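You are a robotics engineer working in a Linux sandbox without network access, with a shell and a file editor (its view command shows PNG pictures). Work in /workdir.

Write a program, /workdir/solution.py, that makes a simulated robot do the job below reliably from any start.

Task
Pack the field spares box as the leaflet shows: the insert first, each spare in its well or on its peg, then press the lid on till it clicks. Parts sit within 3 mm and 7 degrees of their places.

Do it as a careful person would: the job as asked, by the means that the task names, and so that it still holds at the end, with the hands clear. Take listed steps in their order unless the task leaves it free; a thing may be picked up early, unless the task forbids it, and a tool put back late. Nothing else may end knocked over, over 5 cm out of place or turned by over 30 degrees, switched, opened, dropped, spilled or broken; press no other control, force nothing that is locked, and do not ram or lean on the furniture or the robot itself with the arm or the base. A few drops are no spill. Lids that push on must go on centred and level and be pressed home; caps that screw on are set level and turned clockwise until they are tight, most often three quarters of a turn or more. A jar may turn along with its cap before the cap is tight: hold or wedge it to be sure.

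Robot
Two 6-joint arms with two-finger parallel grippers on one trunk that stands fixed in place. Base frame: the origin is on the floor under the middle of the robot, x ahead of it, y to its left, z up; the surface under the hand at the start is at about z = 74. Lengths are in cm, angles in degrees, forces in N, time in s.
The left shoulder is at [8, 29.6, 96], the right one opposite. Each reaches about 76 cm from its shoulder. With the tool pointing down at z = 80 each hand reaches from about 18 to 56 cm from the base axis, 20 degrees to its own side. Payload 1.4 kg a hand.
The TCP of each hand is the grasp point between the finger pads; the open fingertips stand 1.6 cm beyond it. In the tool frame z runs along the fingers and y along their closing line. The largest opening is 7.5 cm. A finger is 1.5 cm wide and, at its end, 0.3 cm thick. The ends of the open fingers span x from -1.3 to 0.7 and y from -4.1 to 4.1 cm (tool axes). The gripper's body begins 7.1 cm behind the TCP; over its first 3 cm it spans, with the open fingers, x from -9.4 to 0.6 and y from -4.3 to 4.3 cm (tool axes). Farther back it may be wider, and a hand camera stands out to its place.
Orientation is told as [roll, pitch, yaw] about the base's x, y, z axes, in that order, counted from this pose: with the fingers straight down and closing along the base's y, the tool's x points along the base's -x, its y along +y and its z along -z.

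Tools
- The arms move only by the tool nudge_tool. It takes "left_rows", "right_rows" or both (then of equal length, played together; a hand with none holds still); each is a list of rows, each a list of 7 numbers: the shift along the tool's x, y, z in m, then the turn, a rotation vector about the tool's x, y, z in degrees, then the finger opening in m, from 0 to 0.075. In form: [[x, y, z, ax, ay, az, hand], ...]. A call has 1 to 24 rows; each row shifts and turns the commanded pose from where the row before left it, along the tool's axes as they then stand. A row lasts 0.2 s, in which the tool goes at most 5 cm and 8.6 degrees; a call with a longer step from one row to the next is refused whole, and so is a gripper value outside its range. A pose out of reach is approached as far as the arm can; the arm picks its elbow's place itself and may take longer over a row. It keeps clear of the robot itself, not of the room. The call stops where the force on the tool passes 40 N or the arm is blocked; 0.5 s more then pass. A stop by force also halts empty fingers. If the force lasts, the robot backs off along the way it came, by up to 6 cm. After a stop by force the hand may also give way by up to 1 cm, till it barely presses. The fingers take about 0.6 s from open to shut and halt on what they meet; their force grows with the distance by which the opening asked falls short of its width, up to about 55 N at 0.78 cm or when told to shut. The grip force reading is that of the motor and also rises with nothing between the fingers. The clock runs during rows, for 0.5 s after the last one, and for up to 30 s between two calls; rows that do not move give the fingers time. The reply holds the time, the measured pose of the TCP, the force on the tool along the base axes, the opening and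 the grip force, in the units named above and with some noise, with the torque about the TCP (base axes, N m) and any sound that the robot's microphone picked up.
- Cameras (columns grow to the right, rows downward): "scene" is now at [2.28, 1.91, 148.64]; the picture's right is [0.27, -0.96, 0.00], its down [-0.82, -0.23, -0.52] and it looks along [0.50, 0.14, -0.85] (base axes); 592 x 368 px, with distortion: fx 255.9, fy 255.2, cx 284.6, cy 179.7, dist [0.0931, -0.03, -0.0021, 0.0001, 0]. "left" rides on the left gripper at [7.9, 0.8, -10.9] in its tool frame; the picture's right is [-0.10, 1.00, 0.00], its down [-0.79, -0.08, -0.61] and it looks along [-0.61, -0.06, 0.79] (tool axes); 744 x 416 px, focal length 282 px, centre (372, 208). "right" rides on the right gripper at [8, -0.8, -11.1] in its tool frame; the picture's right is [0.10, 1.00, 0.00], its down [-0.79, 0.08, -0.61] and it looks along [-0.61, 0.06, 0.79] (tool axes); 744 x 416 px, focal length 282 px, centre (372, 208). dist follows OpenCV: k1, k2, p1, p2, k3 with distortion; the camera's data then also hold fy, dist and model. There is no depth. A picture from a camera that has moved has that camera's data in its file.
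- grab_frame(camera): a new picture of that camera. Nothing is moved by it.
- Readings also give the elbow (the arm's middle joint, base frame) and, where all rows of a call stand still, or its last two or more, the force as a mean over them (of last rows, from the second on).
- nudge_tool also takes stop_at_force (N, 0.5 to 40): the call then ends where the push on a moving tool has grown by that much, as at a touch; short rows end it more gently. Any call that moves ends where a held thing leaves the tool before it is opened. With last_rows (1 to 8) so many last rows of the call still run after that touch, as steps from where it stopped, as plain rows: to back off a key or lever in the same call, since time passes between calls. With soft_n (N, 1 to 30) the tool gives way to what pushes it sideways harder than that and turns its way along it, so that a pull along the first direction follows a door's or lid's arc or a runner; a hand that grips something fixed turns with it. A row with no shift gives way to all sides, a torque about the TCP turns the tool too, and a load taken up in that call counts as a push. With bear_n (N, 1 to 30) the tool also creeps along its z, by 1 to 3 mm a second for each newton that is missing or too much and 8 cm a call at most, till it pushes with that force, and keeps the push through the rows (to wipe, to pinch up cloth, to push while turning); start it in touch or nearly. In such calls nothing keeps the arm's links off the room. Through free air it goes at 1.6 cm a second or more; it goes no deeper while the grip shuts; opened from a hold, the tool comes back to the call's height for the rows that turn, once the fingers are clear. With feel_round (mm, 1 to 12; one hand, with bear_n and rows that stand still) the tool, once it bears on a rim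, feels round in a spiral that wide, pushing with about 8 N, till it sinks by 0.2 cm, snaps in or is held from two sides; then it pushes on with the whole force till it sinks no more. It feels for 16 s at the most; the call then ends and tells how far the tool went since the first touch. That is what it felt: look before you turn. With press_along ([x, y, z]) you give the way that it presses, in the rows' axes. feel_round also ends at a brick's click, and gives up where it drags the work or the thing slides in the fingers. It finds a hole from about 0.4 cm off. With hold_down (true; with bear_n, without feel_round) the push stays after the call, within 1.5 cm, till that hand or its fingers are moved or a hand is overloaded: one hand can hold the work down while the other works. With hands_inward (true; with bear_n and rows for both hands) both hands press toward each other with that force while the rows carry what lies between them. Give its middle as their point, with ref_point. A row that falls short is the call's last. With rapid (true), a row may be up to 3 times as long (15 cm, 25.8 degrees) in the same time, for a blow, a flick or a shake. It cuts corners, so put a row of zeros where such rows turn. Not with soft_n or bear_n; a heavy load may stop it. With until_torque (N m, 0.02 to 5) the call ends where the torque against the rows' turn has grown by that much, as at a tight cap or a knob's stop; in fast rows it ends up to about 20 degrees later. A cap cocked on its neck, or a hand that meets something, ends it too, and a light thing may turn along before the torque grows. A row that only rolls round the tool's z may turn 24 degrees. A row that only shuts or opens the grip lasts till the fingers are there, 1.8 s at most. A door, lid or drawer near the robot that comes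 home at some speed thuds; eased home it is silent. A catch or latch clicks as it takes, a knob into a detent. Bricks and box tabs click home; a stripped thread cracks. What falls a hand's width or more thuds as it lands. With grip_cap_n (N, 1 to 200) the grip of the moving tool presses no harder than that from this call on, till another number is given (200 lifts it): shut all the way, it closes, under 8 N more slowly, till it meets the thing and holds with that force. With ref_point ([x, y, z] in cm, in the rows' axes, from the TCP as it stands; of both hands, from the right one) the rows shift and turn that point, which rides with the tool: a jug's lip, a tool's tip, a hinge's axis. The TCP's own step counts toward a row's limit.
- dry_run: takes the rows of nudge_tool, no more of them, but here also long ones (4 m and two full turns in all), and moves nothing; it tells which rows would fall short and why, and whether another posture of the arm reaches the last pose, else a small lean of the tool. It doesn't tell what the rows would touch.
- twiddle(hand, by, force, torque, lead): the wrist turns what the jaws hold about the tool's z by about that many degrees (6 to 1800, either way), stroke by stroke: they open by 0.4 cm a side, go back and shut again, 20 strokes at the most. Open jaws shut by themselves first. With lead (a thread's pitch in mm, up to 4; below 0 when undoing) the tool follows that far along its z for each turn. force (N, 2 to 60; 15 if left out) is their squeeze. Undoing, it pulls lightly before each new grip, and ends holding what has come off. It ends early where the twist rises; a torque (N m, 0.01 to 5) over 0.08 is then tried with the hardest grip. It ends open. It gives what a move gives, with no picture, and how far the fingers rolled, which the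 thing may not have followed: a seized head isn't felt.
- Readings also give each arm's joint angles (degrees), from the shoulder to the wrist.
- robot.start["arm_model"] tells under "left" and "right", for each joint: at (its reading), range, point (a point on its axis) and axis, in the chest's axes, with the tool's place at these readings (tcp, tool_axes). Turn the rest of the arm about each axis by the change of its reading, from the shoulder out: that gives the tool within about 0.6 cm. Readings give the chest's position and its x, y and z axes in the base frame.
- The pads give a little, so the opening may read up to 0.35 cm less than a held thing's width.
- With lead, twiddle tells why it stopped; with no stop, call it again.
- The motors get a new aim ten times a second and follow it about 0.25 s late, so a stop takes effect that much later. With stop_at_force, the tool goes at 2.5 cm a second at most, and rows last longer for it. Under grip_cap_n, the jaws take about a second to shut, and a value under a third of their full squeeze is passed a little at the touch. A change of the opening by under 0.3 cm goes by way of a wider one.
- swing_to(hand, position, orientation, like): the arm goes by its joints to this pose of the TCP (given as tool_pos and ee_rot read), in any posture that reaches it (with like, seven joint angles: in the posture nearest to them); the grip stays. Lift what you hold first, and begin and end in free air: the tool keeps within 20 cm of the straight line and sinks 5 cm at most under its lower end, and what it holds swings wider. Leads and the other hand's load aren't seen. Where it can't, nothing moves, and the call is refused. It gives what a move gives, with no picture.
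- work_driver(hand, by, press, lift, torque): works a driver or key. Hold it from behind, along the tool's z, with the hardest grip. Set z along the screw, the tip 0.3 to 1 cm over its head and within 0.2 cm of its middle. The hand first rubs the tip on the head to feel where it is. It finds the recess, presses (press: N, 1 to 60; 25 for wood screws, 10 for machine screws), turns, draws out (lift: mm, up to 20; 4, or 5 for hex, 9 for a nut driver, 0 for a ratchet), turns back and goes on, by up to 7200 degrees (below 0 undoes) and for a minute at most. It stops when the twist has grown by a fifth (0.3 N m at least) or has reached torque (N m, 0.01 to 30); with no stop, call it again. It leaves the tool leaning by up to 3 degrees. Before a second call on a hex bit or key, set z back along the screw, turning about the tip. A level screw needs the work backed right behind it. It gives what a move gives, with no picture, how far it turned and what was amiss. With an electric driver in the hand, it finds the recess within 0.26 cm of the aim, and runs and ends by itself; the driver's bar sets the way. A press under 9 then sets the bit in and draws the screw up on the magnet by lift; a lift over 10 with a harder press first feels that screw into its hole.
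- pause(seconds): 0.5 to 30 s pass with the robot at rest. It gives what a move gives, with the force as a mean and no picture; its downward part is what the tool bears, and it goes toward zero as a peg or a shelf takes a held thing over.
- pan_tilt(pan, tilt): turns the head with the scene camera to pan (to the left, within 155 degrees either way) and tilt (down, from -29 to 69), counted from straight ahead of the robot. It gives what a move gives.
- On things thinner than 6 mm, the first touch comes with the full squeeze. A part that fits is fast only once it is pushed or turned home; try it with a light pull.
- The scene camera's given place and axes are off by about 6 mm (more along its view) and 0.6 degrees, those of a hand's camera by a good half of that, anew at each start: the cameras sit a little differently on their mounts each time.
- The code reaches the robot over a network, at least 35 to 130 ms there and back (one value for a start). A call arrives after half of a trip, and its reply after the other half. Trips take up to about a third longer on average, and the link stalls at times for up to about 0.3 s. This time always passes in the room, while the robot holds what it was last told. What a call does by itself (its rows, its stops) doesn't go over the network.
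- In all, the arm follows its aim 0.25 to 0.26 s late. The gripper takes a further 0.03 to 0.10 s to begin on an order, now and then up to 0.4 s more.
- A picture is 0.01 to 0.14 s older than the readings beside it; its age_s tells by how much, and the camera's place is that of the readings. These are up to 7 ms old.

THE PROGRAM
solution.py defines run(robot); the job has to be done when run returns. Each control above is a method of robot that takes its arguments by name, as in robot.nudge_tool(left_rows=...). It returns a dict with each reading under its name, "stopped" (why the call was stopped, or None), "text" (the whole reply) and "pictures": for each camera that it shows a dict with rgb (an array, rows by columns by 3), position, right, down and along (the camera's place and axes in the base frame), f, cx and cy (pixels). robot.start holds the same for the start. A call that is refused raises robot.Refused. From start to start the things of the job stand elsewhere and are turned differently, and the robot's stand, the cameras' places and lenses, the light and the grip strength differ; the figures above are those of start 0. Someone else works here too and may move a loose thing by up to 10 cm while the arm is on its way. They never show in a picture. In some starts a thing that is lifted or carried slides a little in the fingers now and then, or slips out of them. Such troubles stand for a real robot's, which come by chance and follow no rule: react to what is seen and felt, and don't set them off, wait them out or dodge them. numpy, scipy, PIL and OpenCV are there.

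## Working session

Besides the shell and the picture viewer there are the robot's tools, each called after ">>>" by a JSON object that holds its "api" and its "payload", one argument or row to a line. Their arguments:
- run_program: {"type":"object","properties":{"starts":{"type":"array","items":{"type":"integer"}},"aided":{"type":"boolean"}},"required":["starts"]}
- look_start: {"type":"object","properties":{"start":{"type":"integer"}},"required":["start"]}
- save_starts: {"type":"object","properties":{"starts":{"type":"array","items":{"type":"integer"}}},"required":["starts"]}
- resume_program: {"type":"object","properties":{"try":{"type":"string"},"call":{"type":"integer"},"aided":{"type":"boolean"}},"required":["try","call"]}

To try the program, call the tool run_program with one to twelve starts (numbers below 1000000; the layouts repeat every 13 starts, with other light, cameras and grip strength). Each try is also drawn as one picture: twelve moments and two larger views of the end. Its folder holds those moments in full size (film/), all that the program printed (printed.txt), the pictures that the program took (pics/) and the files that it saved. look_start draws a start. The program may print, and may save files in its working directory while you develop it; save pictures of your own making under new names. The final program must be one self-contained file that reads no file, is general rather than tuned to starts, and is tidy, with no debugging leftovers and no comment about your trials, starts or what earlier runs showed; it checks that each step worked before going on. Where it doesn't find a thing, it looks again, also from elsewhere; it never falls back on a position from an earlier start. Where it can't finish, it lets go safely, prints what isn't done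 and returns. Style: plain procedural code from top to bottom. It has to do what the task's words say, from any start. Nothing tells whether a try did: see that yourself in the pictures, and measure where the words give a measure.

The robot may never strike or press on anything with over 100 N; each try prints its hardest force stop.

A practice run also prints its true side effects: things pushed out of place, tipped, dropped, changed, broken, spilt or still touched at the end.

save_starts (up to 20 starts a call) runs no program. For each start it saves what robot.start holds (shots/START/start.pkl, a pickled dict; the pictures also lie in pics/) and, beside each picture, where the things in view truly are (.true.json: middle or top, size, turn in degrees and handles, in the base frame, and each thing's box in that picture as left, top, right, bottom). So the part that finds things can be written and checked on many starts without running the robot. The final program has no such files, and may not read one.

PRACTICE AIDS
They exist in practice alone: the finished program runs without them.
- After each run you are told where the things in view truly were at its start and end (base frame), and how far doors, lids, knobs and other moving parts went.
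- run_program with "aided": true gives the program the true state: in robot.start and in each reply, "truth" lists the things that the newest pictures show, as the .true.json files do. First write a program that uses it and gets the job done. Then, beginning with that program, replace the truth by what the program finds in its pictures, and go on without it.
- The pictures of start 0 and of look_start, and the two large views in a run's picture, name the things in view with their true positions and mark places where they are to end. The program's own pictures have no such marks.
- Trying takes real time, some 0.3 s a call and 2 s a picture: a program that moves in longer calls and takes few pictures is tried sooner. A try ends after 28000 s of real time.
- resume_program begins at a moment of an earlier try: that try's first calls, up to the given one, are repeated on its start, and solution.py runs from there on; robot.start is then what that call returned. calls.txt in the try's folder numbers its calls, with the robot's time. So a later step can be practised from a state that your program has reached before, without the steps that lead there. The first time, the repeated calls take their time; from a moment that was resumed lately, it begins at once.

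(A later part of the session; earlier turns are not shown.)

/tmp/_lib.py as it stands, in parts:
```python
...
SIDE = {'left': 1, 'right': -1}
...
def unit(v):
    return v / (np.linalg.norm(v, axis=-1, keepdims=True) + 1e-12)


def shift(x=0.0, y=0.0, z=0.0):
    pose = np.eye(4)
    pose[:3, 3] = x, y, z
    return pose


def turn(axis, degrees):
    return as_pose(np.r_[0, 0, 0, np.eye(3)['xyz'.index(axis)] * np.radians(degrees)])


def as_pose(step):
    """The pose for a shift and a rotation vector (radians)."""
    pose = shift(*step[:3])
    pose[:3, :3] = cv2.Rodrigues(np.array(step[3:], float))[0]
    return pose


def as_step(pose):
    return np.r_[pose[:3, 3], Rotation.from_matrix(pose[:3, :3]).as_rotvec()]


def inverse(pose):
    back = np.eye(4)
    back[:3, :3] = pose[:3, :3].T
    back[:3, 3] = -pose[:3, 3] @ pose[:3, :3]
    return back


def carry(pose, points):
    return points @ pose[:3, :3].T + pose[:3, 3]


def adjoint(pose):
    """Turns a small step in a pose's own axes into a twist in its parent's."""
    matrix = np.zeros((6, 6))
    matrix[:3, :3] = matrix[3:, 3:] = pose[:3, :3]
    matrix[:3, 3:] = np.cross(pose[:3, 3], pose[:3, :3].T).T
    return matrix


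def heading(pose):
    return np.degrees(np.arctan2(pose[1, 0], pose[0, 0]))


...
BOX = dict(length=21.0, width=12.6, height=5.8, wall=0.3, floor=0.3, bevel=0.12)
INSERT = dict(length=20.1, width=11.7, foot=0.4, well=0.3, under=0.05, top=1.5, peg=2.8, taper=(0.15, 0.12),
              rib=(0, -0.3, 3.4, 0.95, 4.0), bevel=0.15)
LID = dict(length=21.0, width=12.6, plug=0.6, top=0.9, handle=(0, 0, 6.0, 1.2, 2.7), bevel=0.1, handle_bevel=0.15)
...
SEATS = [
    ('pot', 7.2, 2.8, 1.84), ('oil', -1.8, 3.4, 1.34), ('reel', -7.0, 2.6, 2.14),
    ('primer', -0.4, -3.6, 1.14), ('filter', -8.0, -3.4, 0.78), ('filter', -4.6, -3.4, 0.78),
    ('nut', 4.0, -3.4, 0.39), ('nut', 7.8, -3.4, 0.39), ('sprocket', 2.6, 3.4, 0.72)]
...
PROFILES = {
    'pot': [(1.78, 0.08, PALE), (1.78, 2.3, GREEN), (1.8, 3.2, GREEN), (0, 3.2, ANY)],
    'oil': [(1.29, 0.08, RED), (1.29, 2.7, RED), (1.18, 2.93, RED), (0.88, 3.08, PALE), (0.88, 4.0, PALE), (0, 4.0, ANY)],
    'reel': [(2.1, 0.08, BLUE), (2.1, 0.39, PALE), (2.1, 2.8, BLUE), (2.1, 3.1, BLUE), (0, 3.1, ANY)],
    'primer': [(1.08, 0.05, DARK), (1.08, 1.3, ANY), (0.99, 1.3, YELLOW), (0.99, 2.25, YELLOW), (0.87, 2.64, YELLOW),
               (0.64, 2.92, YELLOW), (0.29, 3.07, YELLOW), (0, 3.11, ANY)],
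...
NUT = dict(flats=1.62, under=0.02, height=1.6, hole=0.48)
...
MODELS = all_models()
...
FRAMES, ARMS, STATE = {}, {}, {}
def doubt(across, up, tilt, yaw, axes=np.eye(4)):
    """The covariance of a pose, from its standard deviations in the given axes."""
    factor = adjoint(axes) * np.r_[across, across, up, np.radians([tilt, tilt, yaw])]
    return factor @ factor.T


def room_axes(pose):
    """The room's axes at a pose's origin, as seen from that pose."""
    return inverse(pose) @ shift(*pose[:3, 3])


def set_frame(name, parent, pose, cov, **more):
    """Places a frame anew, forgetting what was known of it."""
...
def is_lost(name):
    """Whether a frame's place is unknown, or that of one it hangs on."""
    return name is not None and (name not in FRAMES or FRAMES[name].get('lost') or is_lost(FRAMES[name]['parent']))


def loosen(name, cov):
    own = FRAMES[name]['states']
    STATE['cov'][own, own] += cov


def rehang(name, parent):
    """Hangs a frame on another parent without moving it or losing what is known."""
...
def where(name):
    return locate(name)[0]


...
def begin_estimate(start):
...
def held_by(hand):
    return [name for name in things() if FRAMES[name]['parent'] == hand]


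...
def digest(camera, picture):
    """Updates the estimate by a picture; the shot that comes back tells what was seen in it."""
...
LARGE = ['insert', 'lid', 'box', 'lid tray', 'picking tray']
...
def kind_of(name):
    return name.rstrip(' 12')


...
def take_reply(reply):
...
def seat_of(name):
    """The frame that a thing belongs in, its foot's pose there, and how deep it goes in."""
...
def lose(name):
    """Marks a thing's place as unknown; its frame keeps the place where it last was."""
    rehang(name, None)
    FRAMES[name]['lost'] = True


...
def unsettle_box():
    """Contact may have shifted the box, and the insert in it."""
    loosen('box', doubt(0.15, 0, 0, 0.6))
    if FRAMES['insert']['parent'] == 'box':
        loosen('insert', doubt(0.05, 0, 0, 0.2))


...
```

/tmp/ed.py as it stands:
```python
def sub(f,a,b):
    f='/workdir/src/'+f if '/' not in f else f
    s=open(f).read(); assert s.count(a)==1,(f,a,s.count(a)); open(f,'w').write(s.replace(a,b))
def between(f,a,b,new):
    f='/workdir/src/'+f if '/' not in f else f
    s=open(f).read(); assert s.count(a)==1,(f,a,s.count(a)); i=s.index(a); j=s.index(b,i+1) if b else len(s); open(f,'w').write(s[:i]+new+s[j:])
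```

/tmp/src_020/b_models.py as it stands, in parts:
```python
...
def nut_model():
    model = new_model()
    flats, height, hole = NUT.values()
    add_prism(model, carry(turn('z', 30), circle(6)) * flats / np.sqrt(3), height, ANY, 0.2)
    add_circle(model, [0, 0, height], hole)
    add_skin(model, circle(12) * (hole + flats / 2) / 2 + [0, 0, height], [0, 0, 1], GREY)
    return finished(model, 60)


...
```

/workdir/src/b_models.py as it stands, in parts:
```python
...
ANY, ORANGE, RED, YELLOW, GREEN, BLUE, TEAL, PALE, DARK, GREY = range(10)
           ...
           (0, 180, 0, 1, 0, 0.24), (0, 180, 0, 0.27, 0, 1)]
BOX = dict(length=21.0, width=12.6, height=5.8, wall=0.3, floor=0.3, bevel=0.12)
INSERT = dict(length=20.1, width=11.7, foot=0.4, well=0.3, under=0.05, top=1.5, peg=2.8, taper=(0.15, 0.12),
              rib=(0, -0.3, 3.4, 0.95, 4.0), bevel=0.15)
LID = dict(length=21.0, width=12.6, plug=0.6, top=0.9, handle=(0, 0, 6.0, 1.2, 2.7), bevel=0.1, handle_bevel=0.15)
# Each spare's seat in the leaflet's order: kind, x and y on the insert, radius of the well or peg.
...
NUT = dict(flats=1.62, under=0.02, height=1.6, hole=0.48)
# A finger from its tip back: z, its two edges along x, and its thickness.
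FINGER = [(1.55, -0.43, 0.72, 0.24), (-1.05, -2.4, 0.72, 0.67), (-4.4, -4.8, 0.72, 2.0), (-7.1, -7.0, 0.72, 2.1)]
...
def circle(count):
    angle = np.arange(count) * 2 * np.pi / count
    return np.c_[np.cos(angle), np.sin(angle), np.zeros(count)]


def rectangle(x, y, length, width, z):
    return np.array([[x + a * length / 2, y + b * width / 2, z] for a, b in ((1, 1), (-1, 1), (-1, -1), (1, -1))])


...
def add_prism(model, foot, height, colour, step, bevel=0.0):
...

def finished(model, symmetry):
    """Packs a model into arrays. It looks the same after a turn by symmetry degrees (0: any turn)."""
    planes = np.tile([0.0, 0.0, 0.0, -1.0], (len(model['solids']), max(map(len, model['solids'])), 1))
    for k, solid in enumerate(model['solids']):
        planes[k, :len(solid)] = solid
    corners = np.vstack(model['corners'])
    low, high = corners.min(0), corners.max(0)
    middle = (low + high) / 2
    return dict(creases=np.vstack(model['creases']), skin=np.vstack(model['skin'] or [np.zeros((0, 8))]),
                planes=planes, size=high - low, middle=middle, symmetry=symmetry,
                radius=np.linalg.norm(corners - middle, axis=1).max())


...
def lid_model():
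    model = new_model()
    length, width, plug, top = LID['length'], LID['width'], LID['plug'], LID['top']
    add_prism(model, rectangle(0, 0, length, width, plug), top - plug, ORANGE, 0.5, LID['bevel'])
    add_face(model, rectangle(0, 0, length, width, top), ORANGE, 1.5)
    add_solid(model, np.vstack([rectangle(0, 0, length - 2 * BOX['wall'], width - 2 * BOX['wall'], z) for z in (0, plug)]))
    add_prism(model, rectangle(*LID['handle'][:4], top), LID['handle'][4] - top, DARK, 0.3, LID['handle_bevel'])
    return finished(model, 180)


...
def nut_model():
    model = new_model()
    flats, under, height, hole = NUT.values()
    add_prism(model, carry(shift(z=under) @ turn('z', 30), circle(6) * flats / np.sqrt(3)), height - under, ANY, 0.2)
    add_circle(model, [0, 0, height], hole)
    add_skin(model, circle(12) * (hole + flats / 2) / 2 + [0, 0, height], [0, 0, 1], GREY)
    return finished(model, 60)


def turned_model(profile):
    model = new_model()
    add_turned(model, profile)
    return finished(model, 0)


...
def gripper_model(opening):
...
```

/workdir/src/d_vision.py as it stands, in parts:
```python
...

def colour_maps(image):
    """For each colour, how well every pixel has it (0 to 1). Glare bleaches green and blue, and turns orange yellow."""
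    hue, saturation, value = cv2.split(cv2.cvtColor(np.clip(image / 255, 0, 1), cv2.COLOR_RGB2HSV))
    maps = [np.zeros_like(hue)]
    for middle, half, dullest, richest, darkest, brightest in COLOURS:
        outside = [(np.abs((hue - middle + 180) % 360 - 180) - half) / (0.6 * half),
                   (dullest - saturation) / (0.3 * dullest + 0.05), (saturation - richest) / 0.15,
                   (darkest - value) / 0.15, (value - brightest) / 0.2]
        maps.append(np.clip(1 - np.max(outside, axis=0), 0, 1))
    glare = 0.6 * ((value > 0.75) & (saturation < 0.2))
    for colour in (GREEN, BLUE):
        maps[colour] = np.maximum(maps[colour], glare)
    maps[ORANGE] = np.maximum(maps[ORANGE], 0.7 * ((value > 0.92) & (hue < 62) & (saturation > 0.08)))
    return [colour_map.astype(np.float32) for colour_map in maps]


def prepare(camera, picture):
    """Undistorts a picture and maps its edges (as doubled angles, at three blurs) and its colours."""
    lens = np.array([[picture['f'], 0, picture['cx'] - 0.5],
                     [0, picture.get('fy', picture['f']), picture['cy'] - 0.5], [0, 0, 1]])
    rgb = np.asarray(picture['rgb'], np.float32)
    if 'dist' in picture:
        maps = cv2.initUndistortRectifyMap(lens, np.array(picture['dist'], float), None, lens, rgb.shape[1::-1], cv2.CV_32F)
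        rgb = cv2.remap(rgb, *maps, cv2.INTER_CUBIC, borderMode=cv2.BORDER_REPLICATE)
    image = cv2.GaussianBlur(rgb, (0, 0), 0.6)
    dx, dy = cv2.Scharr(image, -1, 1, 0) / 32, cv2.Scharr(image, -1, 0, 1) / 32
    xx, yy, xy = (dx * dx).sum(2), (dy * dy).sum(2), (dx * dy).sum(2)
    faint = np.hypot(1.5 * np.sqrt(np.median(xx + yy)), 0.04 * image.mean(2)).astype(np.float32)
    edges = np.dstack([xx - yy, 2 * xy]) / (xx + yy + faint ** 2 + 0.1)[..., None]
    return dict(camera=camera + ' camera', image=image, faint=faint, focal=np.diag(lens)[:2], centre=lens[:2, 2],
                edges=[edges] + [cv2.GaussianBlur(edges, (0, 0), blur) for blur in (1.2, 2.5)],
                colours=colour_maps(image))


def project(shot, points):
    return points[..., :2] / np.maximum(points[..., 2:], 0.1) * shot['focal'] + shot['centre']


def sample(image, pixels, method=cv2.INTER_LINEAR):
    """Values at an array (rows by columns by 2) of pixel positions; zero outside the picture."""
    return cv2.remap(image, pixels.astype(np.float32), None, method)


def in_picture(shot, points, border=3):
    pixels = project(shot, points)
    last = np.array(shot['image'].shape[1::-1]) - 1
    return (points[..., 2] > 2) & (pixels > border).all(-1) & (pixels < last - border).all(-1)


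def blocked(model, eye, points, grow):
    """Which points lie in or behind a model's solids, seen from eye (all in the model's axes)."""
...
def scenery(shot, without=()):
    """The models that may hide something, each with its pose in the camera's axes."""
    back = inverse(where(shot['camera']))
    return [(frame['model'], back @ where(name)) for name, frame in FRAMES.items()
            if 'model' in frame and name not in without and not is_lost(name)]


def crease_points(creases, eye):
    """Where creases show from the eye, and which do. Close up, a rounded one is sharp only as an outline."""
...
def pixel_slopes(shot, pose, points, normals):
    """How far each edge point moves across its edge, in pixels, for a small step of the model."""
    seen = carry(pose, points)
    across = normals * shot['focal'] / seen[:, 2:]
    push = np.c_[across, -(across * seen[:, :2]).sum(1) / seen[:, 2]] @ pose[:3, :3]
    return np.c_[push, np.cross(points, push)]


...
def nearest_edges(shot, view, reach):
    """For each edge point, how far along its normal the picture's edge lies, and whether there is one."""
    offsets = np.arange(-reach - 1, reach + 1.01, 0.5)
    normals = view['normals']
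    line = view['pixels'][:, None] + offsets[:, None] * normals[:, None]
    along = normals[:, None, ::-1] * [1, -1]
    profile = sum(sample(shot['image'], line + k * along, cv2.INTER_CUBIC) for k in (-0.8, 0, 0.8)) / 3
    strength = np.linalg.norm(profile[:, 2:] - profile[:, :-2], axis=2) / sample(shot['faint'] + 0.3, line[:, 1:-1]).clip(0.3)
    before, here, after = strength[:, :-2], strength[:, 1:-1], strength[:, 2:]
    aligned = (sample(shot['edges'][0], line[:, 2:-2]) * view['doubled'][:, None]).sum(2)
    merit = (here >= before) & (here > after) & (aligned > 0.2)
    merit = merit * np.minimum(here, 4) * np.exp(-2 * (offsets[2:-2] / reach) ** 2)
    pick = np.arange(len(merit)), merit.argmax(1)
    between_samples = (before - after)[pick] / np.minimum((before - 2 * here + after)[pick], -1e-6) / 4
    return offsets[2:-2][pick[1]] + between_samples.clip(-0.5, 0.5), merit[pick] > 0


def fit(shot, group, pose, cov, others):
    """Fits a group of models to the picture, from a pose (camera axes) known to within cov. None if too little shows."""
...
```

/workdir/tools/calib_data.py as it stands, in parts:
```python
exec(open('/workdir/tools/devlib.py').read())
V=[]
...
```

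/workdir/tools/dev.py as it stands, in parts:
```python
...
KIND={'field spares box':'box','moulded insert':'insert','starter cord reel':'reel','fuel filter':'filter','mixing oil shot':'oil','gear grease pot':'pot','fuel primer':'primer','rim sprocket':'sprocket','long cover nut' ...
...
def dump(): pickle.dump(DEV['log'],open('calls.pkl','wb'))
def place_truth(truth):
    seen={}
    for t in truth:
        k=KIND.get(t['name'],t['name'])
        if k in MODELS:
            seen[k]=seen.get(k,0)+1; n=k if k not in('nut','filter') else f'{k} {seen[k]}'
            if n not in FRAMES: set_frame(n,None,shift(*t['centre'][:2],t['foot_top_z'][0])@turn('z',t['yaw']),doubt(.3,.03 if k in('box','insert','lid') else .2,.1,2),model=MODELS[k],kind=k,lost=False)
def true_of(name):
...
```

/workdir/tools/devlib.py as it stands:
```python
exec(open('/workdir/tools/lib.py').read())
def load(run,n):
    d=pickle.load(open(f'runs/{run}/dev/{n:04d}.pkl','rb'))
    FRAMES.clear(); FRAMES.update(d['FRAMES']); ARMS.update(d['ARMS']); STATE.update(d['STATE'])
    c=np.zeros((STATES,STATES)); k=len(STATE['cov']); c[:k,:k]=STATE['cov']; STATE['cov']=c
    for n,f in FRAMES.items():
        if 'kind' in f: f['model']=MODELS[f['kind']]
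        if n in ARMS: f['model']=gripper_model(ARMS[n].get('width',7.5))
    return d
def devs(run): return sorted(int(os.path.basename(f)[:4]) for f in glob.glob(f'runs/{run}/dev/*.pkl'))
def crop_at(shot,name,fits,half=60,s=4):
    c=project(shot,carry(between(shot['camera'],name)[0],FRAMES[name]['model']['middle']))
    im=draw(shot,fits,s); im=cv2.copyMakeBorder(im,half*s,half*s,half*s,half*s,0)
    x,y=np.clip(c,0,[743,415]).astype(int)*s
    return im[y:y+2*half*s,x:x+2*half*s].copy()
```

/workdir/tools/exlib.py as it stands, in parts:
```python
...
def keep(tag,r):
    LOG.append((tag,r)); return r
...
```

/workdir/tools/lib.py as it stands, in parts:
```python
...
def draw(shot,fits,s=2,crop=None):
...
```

```bash
cd /workdir; export OMP_NUM_THREADS=1 OPENBLAS_NUM_THREADS=1; python3 - <<'EOF'
exec(open('/tmp/ed.py').read())
sub('/workdir/tools/devlib.py',"    return d\n","    for a in ARMS.values(): a.setdefault('lag',a['command']-a['joints'])\n    return d\n")
EOF
(python3 tools/calib_data.py /tmp/V1.pkl 011_start12 011_start4 012_start4 016_start0 017_start0 017_start4 018_start0 019_start0 019_start4 > /tmp/v1.txt 2>&1 &  python3 tools/calib_data.py /tmp/V2.pkl 020_start0 020_start2 > /tmp/v2.txt 2>&1; wait); cat /tmp/v1.txt /tmp/v2.txt
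cat > tools/calib.py <<'EOF'
exec(open('/workdir/tools/devlib.py').read())
import copy,json
V=[v for f in sys.argv[2:] for v in pickle.load(open(f,'rb'))]
TRUEH=dict(box=5.8,insert=4.0,lid=2.7,pot=3.2,oil=4.0,reel=3.1,primer=3.1,filter=3.7,nut=1.6,sprocket=1.3)
def tolist(x): return [tolist(a) for a in x] if isinstance(x,(list,tuple)) else x
for D in (INSERT,LID,PROFILES):
    for k in D: D[k]=tolist(D[k])
SEATS[:]=tolist(SEATS)
PAR=[]  # kind,label,[(container,key)..],sd
for k in BOX: PAR.append(('box',k,[(BOX,k)],.05))
for k in ('length','width','under','top','peg','bevel'): PAR.append(('insert',k,[(INSERT,k)],.08))
for i in range(2): PAR.append(('insert',f'taper{i}',[(INSERT['taper'],i)],.05))
for i in range(5): PAR.append(('insert',f'rib{i}',[(INSERT['rib'],i)],.1))
for s in SEATS:
    for i in (1,2,3): PAR.append(('insert',s[0]+'_xyr'[i],[(s,i)],.1))
for k in ('length','width','plug','top','bevel','handle_bevel'): PAR.append(('lid',k,[(LID,k)],.05))
for i in range(2,5): PAR.append(('lid',f'handle{i}',[(LID['handle'],i)],.1))
for k in NUT: PAR.append(('nut',k,[(NUT,k)],.05))
for k,P in PROFILES.items():
    for i,p in enumerate(P):
        if p[0]>0: PAR.append((k,f'r{i}',[(p,0)],.04))
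        if i and p[1]==P[i-1][1]: [q for q in PAR if q[0]==k and q[1][0]=='z'][-1][2].append((p,1))
        else: PAR.append((k,f'z{i}',[(p,1)],.08))
if os.path.exists(sys.argv[1]):
    old=json.load(open(sys.argv[1]))
    start={(p[0],p[1]):p[2][0][0][p[2][0][1]] for p in PAR}
    for k,l,refs,sd in PAR:
        for c,key in refs: c[key]=old.get(k+' '+l,c[key])
    X0=np.array([start[p[0],p[1]] for p in PAR])
else: X0=np.array([p[2][0][0][p[2][0][1]] for p in PAR],float)
get=lambda: np.array([p[2][0][0][p[2][0][1]] for p in PAR],float)
def add(i,d):
    for c,k in PAR[i][2]: c[k]+=d
def build(k): return turned_model(PROFILES[k]) if k in PROFILES else globals()[k+'_model']()
CAMS=sorted({(v['run'].split('_')[1],v['camera']) for v in V}); NP=len(PAR); NG=NP+2*len(CAMS)
def pts(m,eye,ci,si): return np.r_[crease_points(m['creases'][ci],eye)[0],m['skin'][si,:3]]
for v in V:
    rel=[]
    for k,o in v['obj'].items():
        t=o['truth']; sym=MODELS[kind_of(k)]['symmetry']; w=v['cam']@o['pose']; H=TRUEH[kind_of(k)]
        yaw=heading(w) if not sym else t['yaw']+round((heading(w)-t['yaw'])/(60 if k[:3]=='nut' else 180))*(60 if k[:3]=='nut' else 180)
        if k[:3]=='nut': yaw=heading(w)
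        z=t['foot_top_z'][0]; flat=t['tilt']==0 and o['parent'] not in SIDE; exact=flat and z in(74.0,74.4,74.7)
        o['prior']=shift(*t['centre'][:2],z+H/2 if exact else t['centre'][2])@turn('z',yaw); o['H']=H
        tl=.03 if exact and z!=74.7 else .4+t['tilt']
        o['sd']=np.r_[.04,.04,.005 if exact else .04,np.radians([tl,tl,.4 if k in LARGE else 5 if k[:3]=='nut' else .01])]
        rel.append(o['prior'][:3,3]-carry(w,np.array([0,0,H/2])))
    v['cam']=shift(*np.median(rel,0))@v['cam']
for it in range(int(os.environ.get('IT',3))):
    for k in TRUEH: MODELS[k]=build(k)
    PM=[]
    for i,p in enumerate(PAR):
        for e in (1e-4,-1e-4,0):
            add(i,e); m=build(p[0]); add(i,-e)
            if m['creases'].shape==MODELS[p[0]]['creases'].shape and m['skin'].shape==MODELS[p[0]]['skin'].shape: break
        PM.append((m,e or 1))
    HG=np.zeros((NG,NG)); gG=np.zeros(NG); keep=[]; ST={}
    for v in V:
        shot=prepare(v['camera'],v['picture']); names=list(v['obj']); nl=6+6*len(names); ic=NP+2*CAMS.index((v['run'].split('_')[1],v['camera']))
        H=np.zeros((nl+NG,nl+NG)); g=np.zeros(nl+NG); H[:6,:6]+=np.diag(1/np.r_[[2]*3,[.1]*3]**2)
        for j,k in enumerate(names):
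            o=v['obj'][k]; kind=kind_of(k); m=MODELS[kind]; sl=slice(6+6*j,12+6*j)
            others=[(gripper_model(v['width']) if n in SIDE else MODELS[kind_of(n)],v['obj'][n]['pose'] if n in v['obj'] else p) for n,p in v['others'].items() if n!=k]
            f=fit(shot,[(m,np.eye(4))],o['pose'],doubt(.02,.02,.1,.1),others) if it==0 else None
            if f: o['pose']=f['pose']
            pose=o['pose']; eye=inverse(pose)[:3,3]; skin=m['skin']; sight=unit(eye-skin[:,:3]); facing=(sight*skin[:,3:6]).sum(1)
            si=np.nonzero(skin[:,7]*(np.abs(facing)<.087*np.linalg.norm(sight[:,:2],axis=1))>0)[0]; ci=np.nonzero(crease_points(m['creases'],eye)[1])[0]
            P=np.r_[m['creases'][ci,:3],skin[si,:3]]; seen=carry(pose,P); ok=~blocked(m,eye,P,-.01)&in_picture(shot,seen)
            for om,op in others:
                if ok.any(): c=inverse(op); ok[ok]=~blocked(om,c[:3,3],carry(c,seen[ok]),.15)
            ci,si=ci[ok[:len(ci)]],si[ok[len(ci):]]
            # truth prior on the centre pose; unknown steps: camera (own axes), object (own axes, relative to camera)
            C=shift(z=o['H']/2); W=v['cam']@pose@C; r=as_step(inverse(o['prior'])@W); J=np.zeros((6,nl+NG)); J[:,:6]=adjoint(inverse(pose@C)); J[:,sl]=adjoint(inverse(C))
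            w=1/o['sd']**2/(1+((r/o['sd'])/4)**2*(it>1)); H+=J.T@(w[:,None]*J); g-=J.T@(w*r); ST.setdefault(kind+' truth',[]).append(o['prior'][:3,:3]@r[:3]); o['r']=r
            if len(ci)+len(si)<12: continue
            P=pts(m,eye,ci,si); Dn=np.r_[m['creases'][ci,3:6],unit(np.cross(skin[si,3:6],sight[si]))]
            px=project(shot,carry(pose,P)); du,dv=unit(project(shot,carry(pose,P+.01*Dn))-px).T
            view=dict(pixels=px,normals=np.c_[dv,-du],doubled=np.c_[dv*dv-du*du,-2*du*dv]); gaps,found=nearest_edges(shot,view,2.5 if it<2 else 1.8)
            S=pixel_slopes(shot,pose,P,view['normals']); J=np.zeros((len(P),nl+NG)); J[:,sl]=S
            for i,p in enumerate(PAR):
                if p[0]==kind: J[:,nl+i]=((pts(PM[i][0],eye,ci,si)-P)/PM[i][1]*S[:,:3]).sum(1)
            at=px+gaps[:,None]*view['normals']; L=sample(shot['image'],np.stack([at-2*view['normals'],at+2*view['normals']],1)).mean(2)+1
            J[:,nl+ic]=(L[:,0]-L[:,1])/L.sum(1); J[:,nl+ic+1]=((px-shot['centre'])*view['normals']).sum(1)/100
            res=gaps-J[:,nl+NP:]@(GX if it else np.zeros(NG-NP))
            w=min(len(np.unique(px//4,axis=0)),100)/len(P)/.4**2*found/(1+(res/(.8 if it<2 else .5))**2)
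            H+=J.T@(w[:,None]*J); g+=J.T@(w*res); ST.setdefault(kind,[]).append(np.mean(found/(1+(res/.8)**4)))
            o['dbg']=(px,res,found,ci,si)
        A=np.linalg.inv(H[:nl,:nl]); B=H[:nl,nl:]; HG+=H[nl:,nl:]-B.T@A@B; gG+=g[nl:]-B.T@A@g[:nl]; keep.append((A@g[:nl],A@B))
    if it==0: GX=np.zeros(NG-NP)
    pw=1/np.r_[[p[3] for p in PAR],[.5,float(os.environ.get('FSD',1e-4))]*len(CAMS)]**2*4; HG+=np.diag(pw); gG-=pw*np.r_[get()-X0,GX]
    d=np.linalg.solve(HG,gG); sd=np.sqrt(np.diag(np.linalg.inv(HG)))
    for i in range(NP): add(i,d[i])
    GX=GX+d[NP:]
    for v,(a,b) in zip(V,keep):
        s=a-b@d; v['cam']=v['cam']@as_pose(s[:6])
        for j,o in enumerate(v['obj'].values()): o['pose']=o['pose']@as_pose(s[6+6*j:12+6*j])
    print(it,' '.join(f"{k}:{np.mean(ST[k]):.2f}({np.sqrt(np.mean(np.square(ST[k+' truth'])))*10:.2f})" for k in TRUEH if k in ST),flush=True)
for k in TRUEH: print(k,len(ST.get(k,[])),' '.join(f"{p[1]}={x:.3f}"+(f"({s*1000:.0f})" if s>.008 else '') for p,x,s in zip(PAR,get(),sd) if p[0]==k))
print(CAMS,GX.reshape(-1,2).T)
json.dump({p[0]+' '+p[1]:x for p,x in zip(PAR,get())},open(sys.argv[1],'w')); pickle.dump(V,open(sys.argv[1]+'.pkl','wb'))
EOF
rm -f /tmp/p1.json; time IT=6 python3 tools/calib.py /tmp/p1.json /tmp/V1.pkl /tmp/V2.pkl
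```

```text
011_start12 9
011_start4 71
012_start4 84
016_start0 94
017_start0 97
017_start4 100
018_start0 102
019_start0 115
019_start4 140
020_start0 144
020_start2 292Traceback (most recent call last):
  File "/workdir/tools/calib.py", line 64, in <module>
    f=fit(shot,[(m,np.eye(4))],o['pose'],doubt(.02,.02,.1,.1),others) if it==0 else None
      ~~~^^^^^^^^^^^^^^^^^^^^^^^^^^^^^^^^^^^^^^^^^^^^^^^^^^^^^^^^^^^^
  File "/tmp/_lib.py", line 697, in fit
    step = rough_step(shot, view, pose, cov)
  File "/tmp/_lib.py", line 668, in rough_step
    steps = np.r_[[best], best + STATE['random'].normal(size=(count, 6)) @ np.linalg.cholesky(narrowed).T]
                                 ~~~~~^^^^^^^^^^
KeyError: 'random'

real	0m45.052s
user	0m42.749s
sys	0m2.339s
```

```bash
cd /workdir; export OMP_NUM_THREADS=1 OPENBLAS_NUM_THREADS=1; sed -i "s/^import copy,json/import copy,json; STATE['random']=np.random.default_rng(0)/" tools/calib.py; rm -f /tmp/p1.json; time IT=6 python3 tools/calib.py /tmp/p1.json /tmp/V1.pkl /tmp/V2.pkl
```

```text
0 box:0.80(0.90) insert:0.67(0.63) lid:0.77(1.32) pot:0.78(0.74) oil:0.66(0.48) reel:0.85(0.69) primer:0.79(0.95) filter:0.73(0.53) nut:0.63(0.56) sprocket:0.78(0.60)
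1 box:0.83(0.46) insert:0.81(0.34) lid:0.88(1.71) pot:0.89(0.38) oil:0.86(0.27) reel:0.88(0.34) primer:0.83(0.27) filter:0.78(0.26) nut:0.80(0.30) sprocket:0.89(0.24)
2 box:0.84(0.45) insert:0.84(0.33) lid:0.84(0.31) pot:0.91(0.36) oil:0.80(0.26) reel:0.88(0.33) primer:0.72(0.25) filter:0.79(0.26) nut:0.83(0.29) sprocket:0.91(0.23)
3 box:0.84(0.49) insert:0.84(0.32) lid:0.90(0.29) pot:0.91(0.32) oil:0.81(0.25) reel:0.88(0.31) primer:0.74(0.24) filter:0.80(0.27) nut:0.84(0.30) sprocket:0.91(0.22)
4 box:0.85(0.50) insert:0.84(0.32) lid:0.88(0.29) pot:0.92(0.30) oil:0.80(0.26) reel:0.88(0.31) primer:0.75(0.23) filter:0.80(0.28) nut:0.84(0.31) sprocket:0.91(0.22)
5 box:0.85(0.50) insert:0.84(0.31) lid:0.90(0.29) pot:0.92(0.29) oil:0.81(0.26) reel:0.88(0.31) primer:0.77(0.22) filter:0.80(0.28) nut:0.84(0.31) sprocket:0.91(0.22)
box 293 length=20.903 width=12.566 height=5.891 wall=0.276 floor=0.426 bevel=0.239
insert 221 length=20.047 width=11.660 under=0.075 top=1.564 peg=2.873 bevel=0.184 taper0=0.105 taper1=0.079 rib0=0.004 rib1=-0.311 rib2=3.378 rib3=0.979 rib4=4.068 potx=7.183 poty=2.787 potr=1.857 oilx=-1.796 oily=3.393 oilr=1.365 reelx=-6.976 reely=2.594 reelr=2.153 primerx=-0.391 primery=-3.589 primerr=1.163 filterx=-7.965 filtery=-3.380 filterr=0.815 filterx=-4.576 filtery=-3.383 filterr=0.815 nutx=3.990 nuty=-3.403 nutr=0.404 nutx=7.774 nuty=-3.403 nutr=0.406 sprocketx=2.596 sprockety=3.384 sprocketr=0.731
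lid 108 length=20.890(9) width=12.574(10) plug=0.753 top=0.969 bevel=0.113(11) handle_bevel=0.206(11) handle2=5.914 handle3=1.335(8) handle4=2.707
pot 122 r0=1.808 z0=0.135 r1=1.794 z1=2.214 r2=1.759 z2=3.217
oil 80 r0=1.283 z0=0.136 r1=1.291 z1=2.744 r2=1.190(16) z2=2.867(17) r3=0.858 z3=3.170 r4=0.837 z4=4.043
reel 134 r0=2.063 z0=0.113 r1=2.067 z1=0.471 r2=2.072 z2=2.830 r3=2.067 z3=3.139
primer 110 r0=1.097 z0=0.080(10) r1=1.040 z1=1.475(9) r2=1.025 r3=0.964 z3=2.280(23) r4=0.849 z4=2.703(15) r5=0.683 z5=2.946(9) r6=0.290(20) z6=3.070(40) z7=3.110(40)
filter 108 r0=0.730 z0=0.081(9) r1=0.732 z1=0.535 r2=0.744 z2=2.421 r3=0.700 z3=2.938 r4=0.247 r5=0.201 z5=3.737
nut 84 flats=1.715 under=-0.002 height=1.610 hole=0.486
sprocket 29 r0=1.637 z0=0.025(10) r1=1.648 z1=1.350(9) r2=0.820
[('start0', 'left'), ('start0', 'right'), ('start12', 'left'), ('start2', 'left'), ('start2', 'right'), ('start4', 'left'), ('start4', 'right')] [[ 1.31  1.11  0.48  0.68  0.96  0.61  0.84]
 [-0.   -0.    0.    0.    0.   -0.   -0.  ]]
real	7m13.698s
user	7m2.669s
sys	0m12.451s
```

```bash
cd /workdir; export OMP_NUM_THREADS=1 OPENBLAS_NUM_THREADS=1; python3 - <<'EOF'
exec(open('/tmp/ed.py').read())
f='d_vision.py'
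sub(f,"""                colours=colour_maps(image))""","""                colours=colour_maps(image), light=cv2.GaussianBlur((rgb.clip(0) / 255) ** GAMMA, (0, 0), 0.6))""")
sub(f,"""def colour_maps(image):""","""GAMMA = 2.2


def colour_maps(image):""")
sub(f,'''    """For each edge point, how far along its normal the picture's edge lies, and whether there is one."""''','''    """For each edge point, how far along its normal the picture's edge lies, and whether there is one.
    It is sought in linear light, where blur does not shift it toward the dark side."""''')
between(f,"    profile = sum(sample(shot['image']","    before, here, after","""    profile = sum(sample(shot['light'], line + k * along, cv2.INTER_CUBIC) for k in (-0.8, 0, 0.8)) / 3
    profile *= 255 / GAMMA * profile.mean(1, keepdims=True).clip(0.002) ** (1 / GAMMA - 1)
    faint = sample(shot['faint'], line).mean(1, keepdims=True) + 0.3
    strength = np.linalg.norm(profile[:, 2:] - profile[:, :-2], axis=2) / faint
""")
f='/workdir/tools/calib.py'
sub(f,"if os.path.exists(sys.argv[1]):","""FIX={('box','length'):21,('box','width'):12.6,('box','height'):5.8,('insert','length'):20.1,('insert','width'):11.7,('insert','rib4'):4,('lid','length'):21,('lid','width'):12.6,('lid','handle4'):2.7,
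 ('pot','z2'):3.2,('oil','z4'):4,('reel','z3'):3.1,('filter','z5'):3.7,('nut','height'):1.6,('sprocket','z1'):1.3}
PAR=[(k,l,r,.006 if (k,l) in FIX else sd) for k,l,r,sd in PAR]; cnt={}
for i,p in enumerate(PAR):
    cnt[p[:2]]=cnt.get(p[:2],0)+1
    if cnt[p[:2]]>1: PAR[i]=(p[0],p[1]+'2',*p[2:])
GAMMA=float(os.environ.get('G',2.2)); V=V[::int(os.environ.get('SUB',1))]
if os.path.exists(sys.argv[1]):""")
EOF
(SUB=3 IT=4 G=2.2 FSD=1 python3 tools/calib.py /tmp/p2.json /tmp/p1.json.pkl > /tmp/c2.txt 2>&1 & SUB=3 IT=4 G=1.7 python3 tools/calib.py /tmp/p3.json /tmp/p1.json.pkl > /tmp/c3.txt 2>&1; wait); tail -14 /tmp/c2.txt; tail -14 /tmp/c3.txt | sed -n '1,3p;12,14p'
```

```text
2 box:0.86(0.39) insert:0.86(0.35) lid:0.86(0.36) pot:0.90(0.35) oil:0.77(0.17) reel:0.87(0.30) primer:0.82(0.23) filter:0.77(0.35) nut:0.83(0.34) sprocket:0.94(0.26)
3 box:0.86(0.40) insert:0.86(0.34) lid:0.87(0.34) pot:0.91(0.34) oil:0.78(0.17) reel:0.87(0.28) primer:0.71(0.21) filter:0.77(0.38) nut:0.83(0.39) sprocket:0.94(0.24)
box 99 length=20.987 width=12.599 height=5.809 wall=0.269 floor=0.293(8) bevel=0.171
insert 71 length=20.101 width=11.700 under=0.039(10) top=1.516 peg=2.817 bevel=0.150(10) taper0=0.163 taper1=0.097 rib0=0.003 rib1=-0.298 rib2=3.379 rib3=0.967 rib4=4.002 potx=7.197 poty=2.793 potr=1.855 oilx=-1.799 oily=3.403 oilr=1.367 reelx=-6.998 reely=2.599 reelr=2.157 primerx=-0.391 primery=-3.597 primerr=1.161 filterx=-7.990 filtery=-3.393 filterr=0.810 filterx2=-4.591 filtery2=-3.395 filterr2=0.813 nutx=4.010 nuty=-3.401 nutr=0.420 nutx2=7.811 nuty2=-3.399 nutr2=0.420 sprocketx=2.606 sprockety=3.405 sprocketr=0.743
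lid 37 length=20.997 width=12.601 plug=0.779 top=0.947 bevel=0.168(11) handle_bevel=0.197(14) handle2=5.924 handle3=1.312(12) handle4=2.698
pot 45 r0=1.806 z0=0.110 r1=1.799 z1=2.198 r2=1.754 z2=3.200
oil 28 r0=1.296 z0=0.094(11) r1=1.292 z1=2.710 r2=1.163(18) z2=2.843(19) r3=0.854 z3=3.120 r4=0.830 z4=4.001
reel 45 r0=2.072 z0=0.075 r1=2.065 z1=0.426 r2=2.079 z2=2.784 r3=2.065 z3=3.100
primer 34 r0=1.088 z0=0.035(15) r1=1.106 z1=1.385(14) r2=1.000 r3=0.983 z3=2.235(26) r4=0.847(11) z4=2.662(23) r5=0.665 z5=2.958(13) r6=0.290(20) z6=3.070(40) z7=3.110(40)
filter 37 r0=0.740 z0=0.044(11) r1=0.733 z1=0.484(9) r2=0.744 z2=2.385 r3=0.711 z3=2.889 r4=0.245 r5=0.201 z5=3.702
nut 29 flats=1.710 under=-0.017 height=1.598 hole=0.484
sprocket 11 r0=1.639 z0=-0.005 r1=1.651 z1=1.302 r2=0.813
[('start0', 'left'), ('start0', 'right'), ('start12', 'left'), ('start2', 'left'), ('start2', 'right'), ('start4', 'left')] [[ 0.14  0.21  0.27  0.06  0.38  0.09]
 [-0.2  -0.48  0.51  0.08  0.22 -0.13]]
2 box:0.86(0.40) insert:0.87(0.35) lid:0.87(0.37) pot:0.91(0.36) oil:0.79(0.17) reel:0.87(0.29) primer:0.82(0.23) filter:0.78(0.34) nut:0.83(0.35) sprocket:0.95(0.27)
3 box:0.86(0.41) insert:0.87(0.35) lid:0.87(0.37) pot:0.91(0.35) oil:0.79(0.16) reel:0.87(0.28) primer:0.72(0.22) filter:0.78(0.38) nut:0.83(0.39) sprocket:0.95(0.24)
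box 99 length=20.987 width=12.599 height=5.808 wall=0.272 floor=0.281(8) bevel=0.169
sprocket 11 r0=1.639 z0=-0.011 r1=1.653 z1=1.302 r2=0.817
[('start0', 'left'), ('start0', 'right'), ('start12', 'left'), ('start2', 'left'), ('start2', 'right'), ('start4', 'left')] [[ 0.39  0.32  0.29  0.17  0.43  0.17]
 [-0.   -0.    0.    0.    0.   -0.  ]]
```

```bash
cd /workdir; export OMP_NUM_THREADS=1 OPENBLAS_NUM_THREADS=1; python3 - <<'EOF'
exec(open('/tmp/ed.py').read())
f='b_models.py'
between(f,"BOX = dict(","# A finger from","""BOX = dict(length=21.0, width=12.6, height=5.8, wall=0.27, floor=0.3, bevel=0.16)
INSERT = dict(length=20.1, width=11.7, foot=0.4, well=0.3, under=0.04, top=1.51, peg=2.81, taper=(0.16, 0.1),
              rib=(0, -0.3, 3.39, 0.97, 4.0), bevel=0.15)
LID = dict(length=21.0, width=12.6, plug=0.6, under=0.76, top=0.94, bevel=0.16, handle=(0, 0, 5.93, 1.3, 2.7),
           handle_bevel=0.2)
# Each spare's seat in the leaflet's order: kind, x and y on the insert, radius of the well or peg.
SEATS = [
    ('pot', 7.2, 2.8, 1.86), ('oil', -1.8, 3.4, 1.36), ('reel', -7.0, 2.6, 2.16),
    ('primer', -0.4, -3.6, 1.16), ('filter', -8.0, -3.4, 0.81), ('filter', -4.6, -3.4, 0.81),
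    ('nut', 4.0, -3.4, 0.42), ('nut', 7.8, -3.4, 0.42), ('sprocket', 2.6, 3.4, 0.75)]
ON_PEG = ('nut', 'sprocket')
# Turned shapes from the foot up: radius, height, and the colour up to the next point.
PROFILES = {
    'pot': [(1.8, 0.11, PALE), (1.8, 2.2, GREEN), (1.76, 3.2, GREEN), (0, 3.2, ANY)],
    'oil': [(1.3, 0.1, RED), (1.29, 2.71, RED), (1.16, 2.85, RED), (0.85, 3.12, PALE), (0.83, 4.0, PALE), (0, 4.0, ANY)],
    'reel': [(2.07, 0.08, BLUE), (2.07, 0.42, PALE), (2.08, 2.79, BLUE), (2.07, 3.1, BLUE), (0, 3.1, ANY)],
    'primer': [(1.1, 0.06, DARK), (1.1, 1.39, ANY), (1.0, 1.39, YELLOW), (0.99, 2.24, YELLOW), (0.85, 2.66, YELLOW),
               (0.65, 2.94, YELLOW), (0.29, 3.07, YELLOW), (0, 3.11, ANY)],
    'filter': [(0.74, 0.05, DARK), (0.74, 0.48, PALE), (0.74, 2.39, DARK), (0.71, 2.89, GREY), (0.24, 2.89, ANY),
               (0.2, 3.7, ANY), (0, 3.7, ANY)],
    'sprocket': [(1.65, 0, DARK), (1.65, 1.3, GREY), (0.81, 1.3, DARK), (0, 1.3, ANY)]}
NUT = dict(flats=1.7, height=1.6, hole=0.48)
""")
sub(f,"""    flats, under, height, hole = NUT.values()
    add_prism(model, carry(shift(z=under) @ turn('z', 30), circle(6) * flats / np.sqrt(3)), height - under, ANY, 0.2)""","""    flats, height, hole = NUT.values()
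    add_prism(model, carry(turn('z', 30), circle(6)) * flats / np.sqrt(3), height, ANY, 0.2)""")
sub(f,"""    length, width, plug, top = LID['length'], LID['width'], LID['plug'], LID['top']
    add_prism(model, rectangle(0, 0, length, width, plug), top - plug, ORANGE, 0.5, LID['bevel'])""","""    length, width, under, top = LID['length'], LID['width'], LID['under'], LID['top']
    add_prism(model, rectangle(0, 0, length, width, under), top - under, ORANGE, 0.5, LID['bevel'])""")
sub(f,"for z in (0, plug)]))","for z in (0, under)]))")
sub('d_vision.py',"GAMMA = 2.2","GAMMA = 2.3")
sub('/workdir/tools/calib.py',"('length','width','plug','top','bevel','handle_bevel')","('length','width','under','top','bevel','handle_bevel')")
EOF
cat > tools/replay.py <<'EOF'
exec(open('/workdir/tools/devlib.py').read())
import re
if os.environ.get('X'): exec(os.environ['X'])
run=sys.argv[1]; END=int(sys.argv[2]) if len(sys.argv)>2 else 9999
L=pickle.load(open(f'runs/{run}/calls.pkl','rb')); EV={}
for l in open(f'runs/{run}/printed.txt'):
    m=re.match(r'\[(\d+) \d+s\] (=====|gripped|dipped|pushed|lined|grasp|rests)(.*)',l)
    if m: EV.setdefault(int(m[1]),[]).append((m[2],m[3]))
snap=lambda n: pickle.load(open(f'runs/{run}/dev/{n:04d}.pkl','rb'))
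s0=snap(devs(run)[0]); begin_estimate(pickle.load(open('shots/0/start.pkl','rb')))
for h in SIDE:
    ARMS[h].update(mount=s0['ARMS'][h]['mount'],opening=7.5,load=0); FRAMES[h+' camera']['pose']=ARMS[h]['mount']
STATE['clicks']=0; name=None; hand=None; OUT=[]; rel={}
def err(truth,name,ref):
    H=dict(box=5.8,insert=4.0,lid=2.7,pot=3.2,oil=4.0,reel=3.1,primer=3.1,filter=3.7,nut=1.6,sprocket=1.3); out=[]
    for k in (name,ref):
        c=carry(where(k),np.array([0,0,H[kind_of(k)]/2])); T=[t for t in truth if KIND.get(t['name'])==kind_of(k)]
        if not T: return None
        out.append(c-min(T,key=lambda t:np.linalg.norm(t['centre']-c))['centre'])
    return (out[0]-out[1])*10
for n,k,kw,r,cmd in L:
    if n>END: break
    for h in SIDE: ARMS[h]['command']=cmd[h]
    if k=='grab_frame':
        d=snap(n)
        for t,f in d['FRAMES'].items():
            if 'kind' not in f: continue
            if f.get('lost'):
                if not is_lost(t): lose(t)
            elif is_lost(t) or (t in rel):
                p=f['pose'].copy()
                if f['parent'] is None:
                    if t in rel: p[:2,3]=where(t)[:2,3]
                    elif 'box' in FRAMES: p[:2,3]+=where('box')[:2,3]-d['FRAMES']['box']['pose'][:2,3]
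                    cov=doubt(.2 if t in rel else .5,.04,.1,3,room_axes(p))
                else: cov=doubt(0.06, 0.1, 0.4, 0.4) if t in LARGE else doubt(0.04, 0.05, 1, 8); unsettle_box()
                set_frame(t,f['parent'],p,cov,model=MODELS[f['kind']],kind=f['kind'],lost=False); rel.pop(t,None)
        shot=digest(d['camera'],d['picture']); truth=d['truth']
    else:
        take_reply(r)
        for h in SIDE:
            if h+'_rows' in kw:
                ARMS[h]['opening']=kw[h+'_rows'][-1][6]*100
                if ARMS[h]['opening']>0:
                    for t in held_by(h): rehang(t,None); rel[t]=1
    for e,txt in EV.get(n,[]):
        if e=='=====':
            m=re.match(r' (.*?) (left|right) (-?\d+) ',txt); name,hand=m[1],m[2]; OUT.append(dict(name=name,tilt=m[3],n=n,e=[],dip=[],st=''))
        if e=='gripped': take_hold(name,hand) if 'take_hold' in globals() else (loosen(name, doubt(0.1, 0.02, 1.5, 12 if name[:3] == 'nut' else 2)),rehang(name,hand))
        if e=='dipped':
            par,seat,depth=seat_of(name); h=(where(name)[2,3]-(where(par)@seat)[2,3]-depth)*10
            if h>-2: OUT[-1]['dip'].append(h)
            unsettle_box()
        if e=='lined':
            x=err(truth,name,seat_of(name)[0]); OUT[-1]['st']+=shot['status'].get(name,'-')[0]
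            if x is not None: OUT[-1]['e'].append(x)
for o in OUT:
    if o['e']: print(o['n'],o['name'],o['tilt'],len(o['e']),'mean',np.mean(o['e'],0),'sd',np.std(o['e'],0),'touch',np.round(o['dip'],1)[:6],o['st'][:12])
EOF
time (python3 tools/replay.py 020_start0 > /tmp/r0.txt 2>&1 & python3 tools/replay.py 020_start2 > /tmp/r2.txt 2>&1; wait); cat /tmp/r0.txt /tmp/r2.txt
```

```text
23 insert 16 13 mean [-1.1   0.25  2.36] sd [0.51 0.34 0.21] touch [1.1 1.2 1.9 2.  1.5 1.2] ssssssssssss
311 pot 36 33 mean [0.34 0.86 0.23] sd [0.42 0.28 0.26] touch [-0.3 -0.4 -0.1 -0.1  0.  -0.4] ssssssssssss
810 pot 30 1 mean [-0.42  0.6   0.02] sd [0. 0. 0.] touch [] s
864 oil 36 3 mean [ 0.45 -0.01 -0.13] sd [0.19 0.19 0.17] touch [] sss
949 reel 36 4 mean [-0.28  0.11  0.09] sd [0.32 0.14 0.34] touch [] ssss
1058 reel 30 1 mean [-0.14 -0.07  0.27] sd [0. 0. 0.] touch [] s
1143 reel 0 4 mean [-0.85 -0.17  0.3 ] sd [0.15 0.16 0.21] touch [] ssss
1249 reel 24 2 mean [-0.89 -0.28  0.4 ] sd [0.33 0.08 0.31] touch [] ss
1353 reel -8 3 mean [-0.68  0.01 -0.15] sd [0.27 0.09 0.4 ] touch [] sss
1588 primer 0 2 mean [-0.02  0.91  0.74] sd [0.35 0.1  0.06] touch [] ss
25 insert 16 3 mean [-0.1   0.25  2.07] sd [0.16 0.11 0.14] touch [] sss
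83 pot 36 3 mean [-0.63 -0.2   0.44] sd [0.12 0.07 0.17] touch [] sss
167 pot 30 1 mean [-0.39  0.01  0.14] sd [0. 0. 0.] touch [] s
239 oil 24 1 mean [ 0.86 -0.46  0.08] sd [0. 0. 0.] touch [] s
287 reel 36 2 mean [ 0.45 -0.05 -0.66] sd [0.12 0.01 0.2 ] touch [] ss
379 reel 30 2 mean [ 0.82 -0.1   0.09] sd [0.25 0.33 0.07] touch [] ss
451 reel -8 1 mean [-0.87 -0.16 -0.35] sd [0. 0. 0.] touch [] s
624 primer 0 1 mean [-1.2   1.35  1.2 ] sd [0. 0. 0.] touch [] s
real	2m6.333s
user	3m22.810s
sys	0m8.349s
```

```bash
cd /workdir; export OMP_NUM_THREADS=1 OPENBLAS_NUM_THREADS=1; cat > /tmp/t6.py <<'EOF'
import sys; sys.argv=['','020_start0','46']
exec(open('/workdir/tools/replay.py').read())
deg=[10,10,10,57.3,57.3,57.3]
print({k:(round(f['edge_match'],2),round(f['surprise'])) for k,f in shot['fits'].items() if f})
print(where('insert')[:3,3]-where('box')[:3,3],[(t['centre'],t['foot_top_z'],t['tilt']) for t in truth if t['name'] in('moulded insert','field spares box')])
for k in('box','insert'):
    pose=p0=between(shot['camera'],k)[0]
    for it in range(3):
        f=fit(shot,[(FRAMES[k]['model'],np.eye(4))],pose,doubt(.05,.05,.3,.3),scenery(shot,[k])); pose=f['pose']
    s=as_step(inverse(p0)@pose); s[:3]=where(k)[:3,:3]@s[:3]; s[3:]=where(k)[:3,:3]@s[3:]; print(k,s*deg,f['edge_match'])
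im=draw(shot,{k:shot['fits'][k] for k in('box','insert')},4)
cv2.imwrite('view/a.png',np.vstack([im[0:560,480:1500],im[0:560,1500:2520]]))
EOF
python3 /tmp/t6.py
```

```text
23 insert 16 1 mean [-1.43  0.28  2.12] sd [0. 0. 0.] touch [] s
{'box': (np.float64(0.95), 4), 'lid': (np.float64(0.96), 1), 'insert': (np.float64(0.92), 0), 'pot': (np.float64(0.81), 1), 'oil': (np.float64(0.74), 0), 'filter 1': (np.float64(0.82), 1), 'lid tray': (np.float64(0.51), 2), 'picking tray': (np.float64(0.57), 19)}
[0.18 0.02 6.21] [([53.0, 17.5, 76.9], [74.0, 79.8], 0), ([53.3, 17.5, 82.0], [79.9, 84.1], 1)]
box [-0.12  0.05 -0.27  0.09  0.16  0.05] 0.9475618587199122
insert [-0.01  0.01  0.01 -0.01  0.   -0.01] 0.9210286796703346
```

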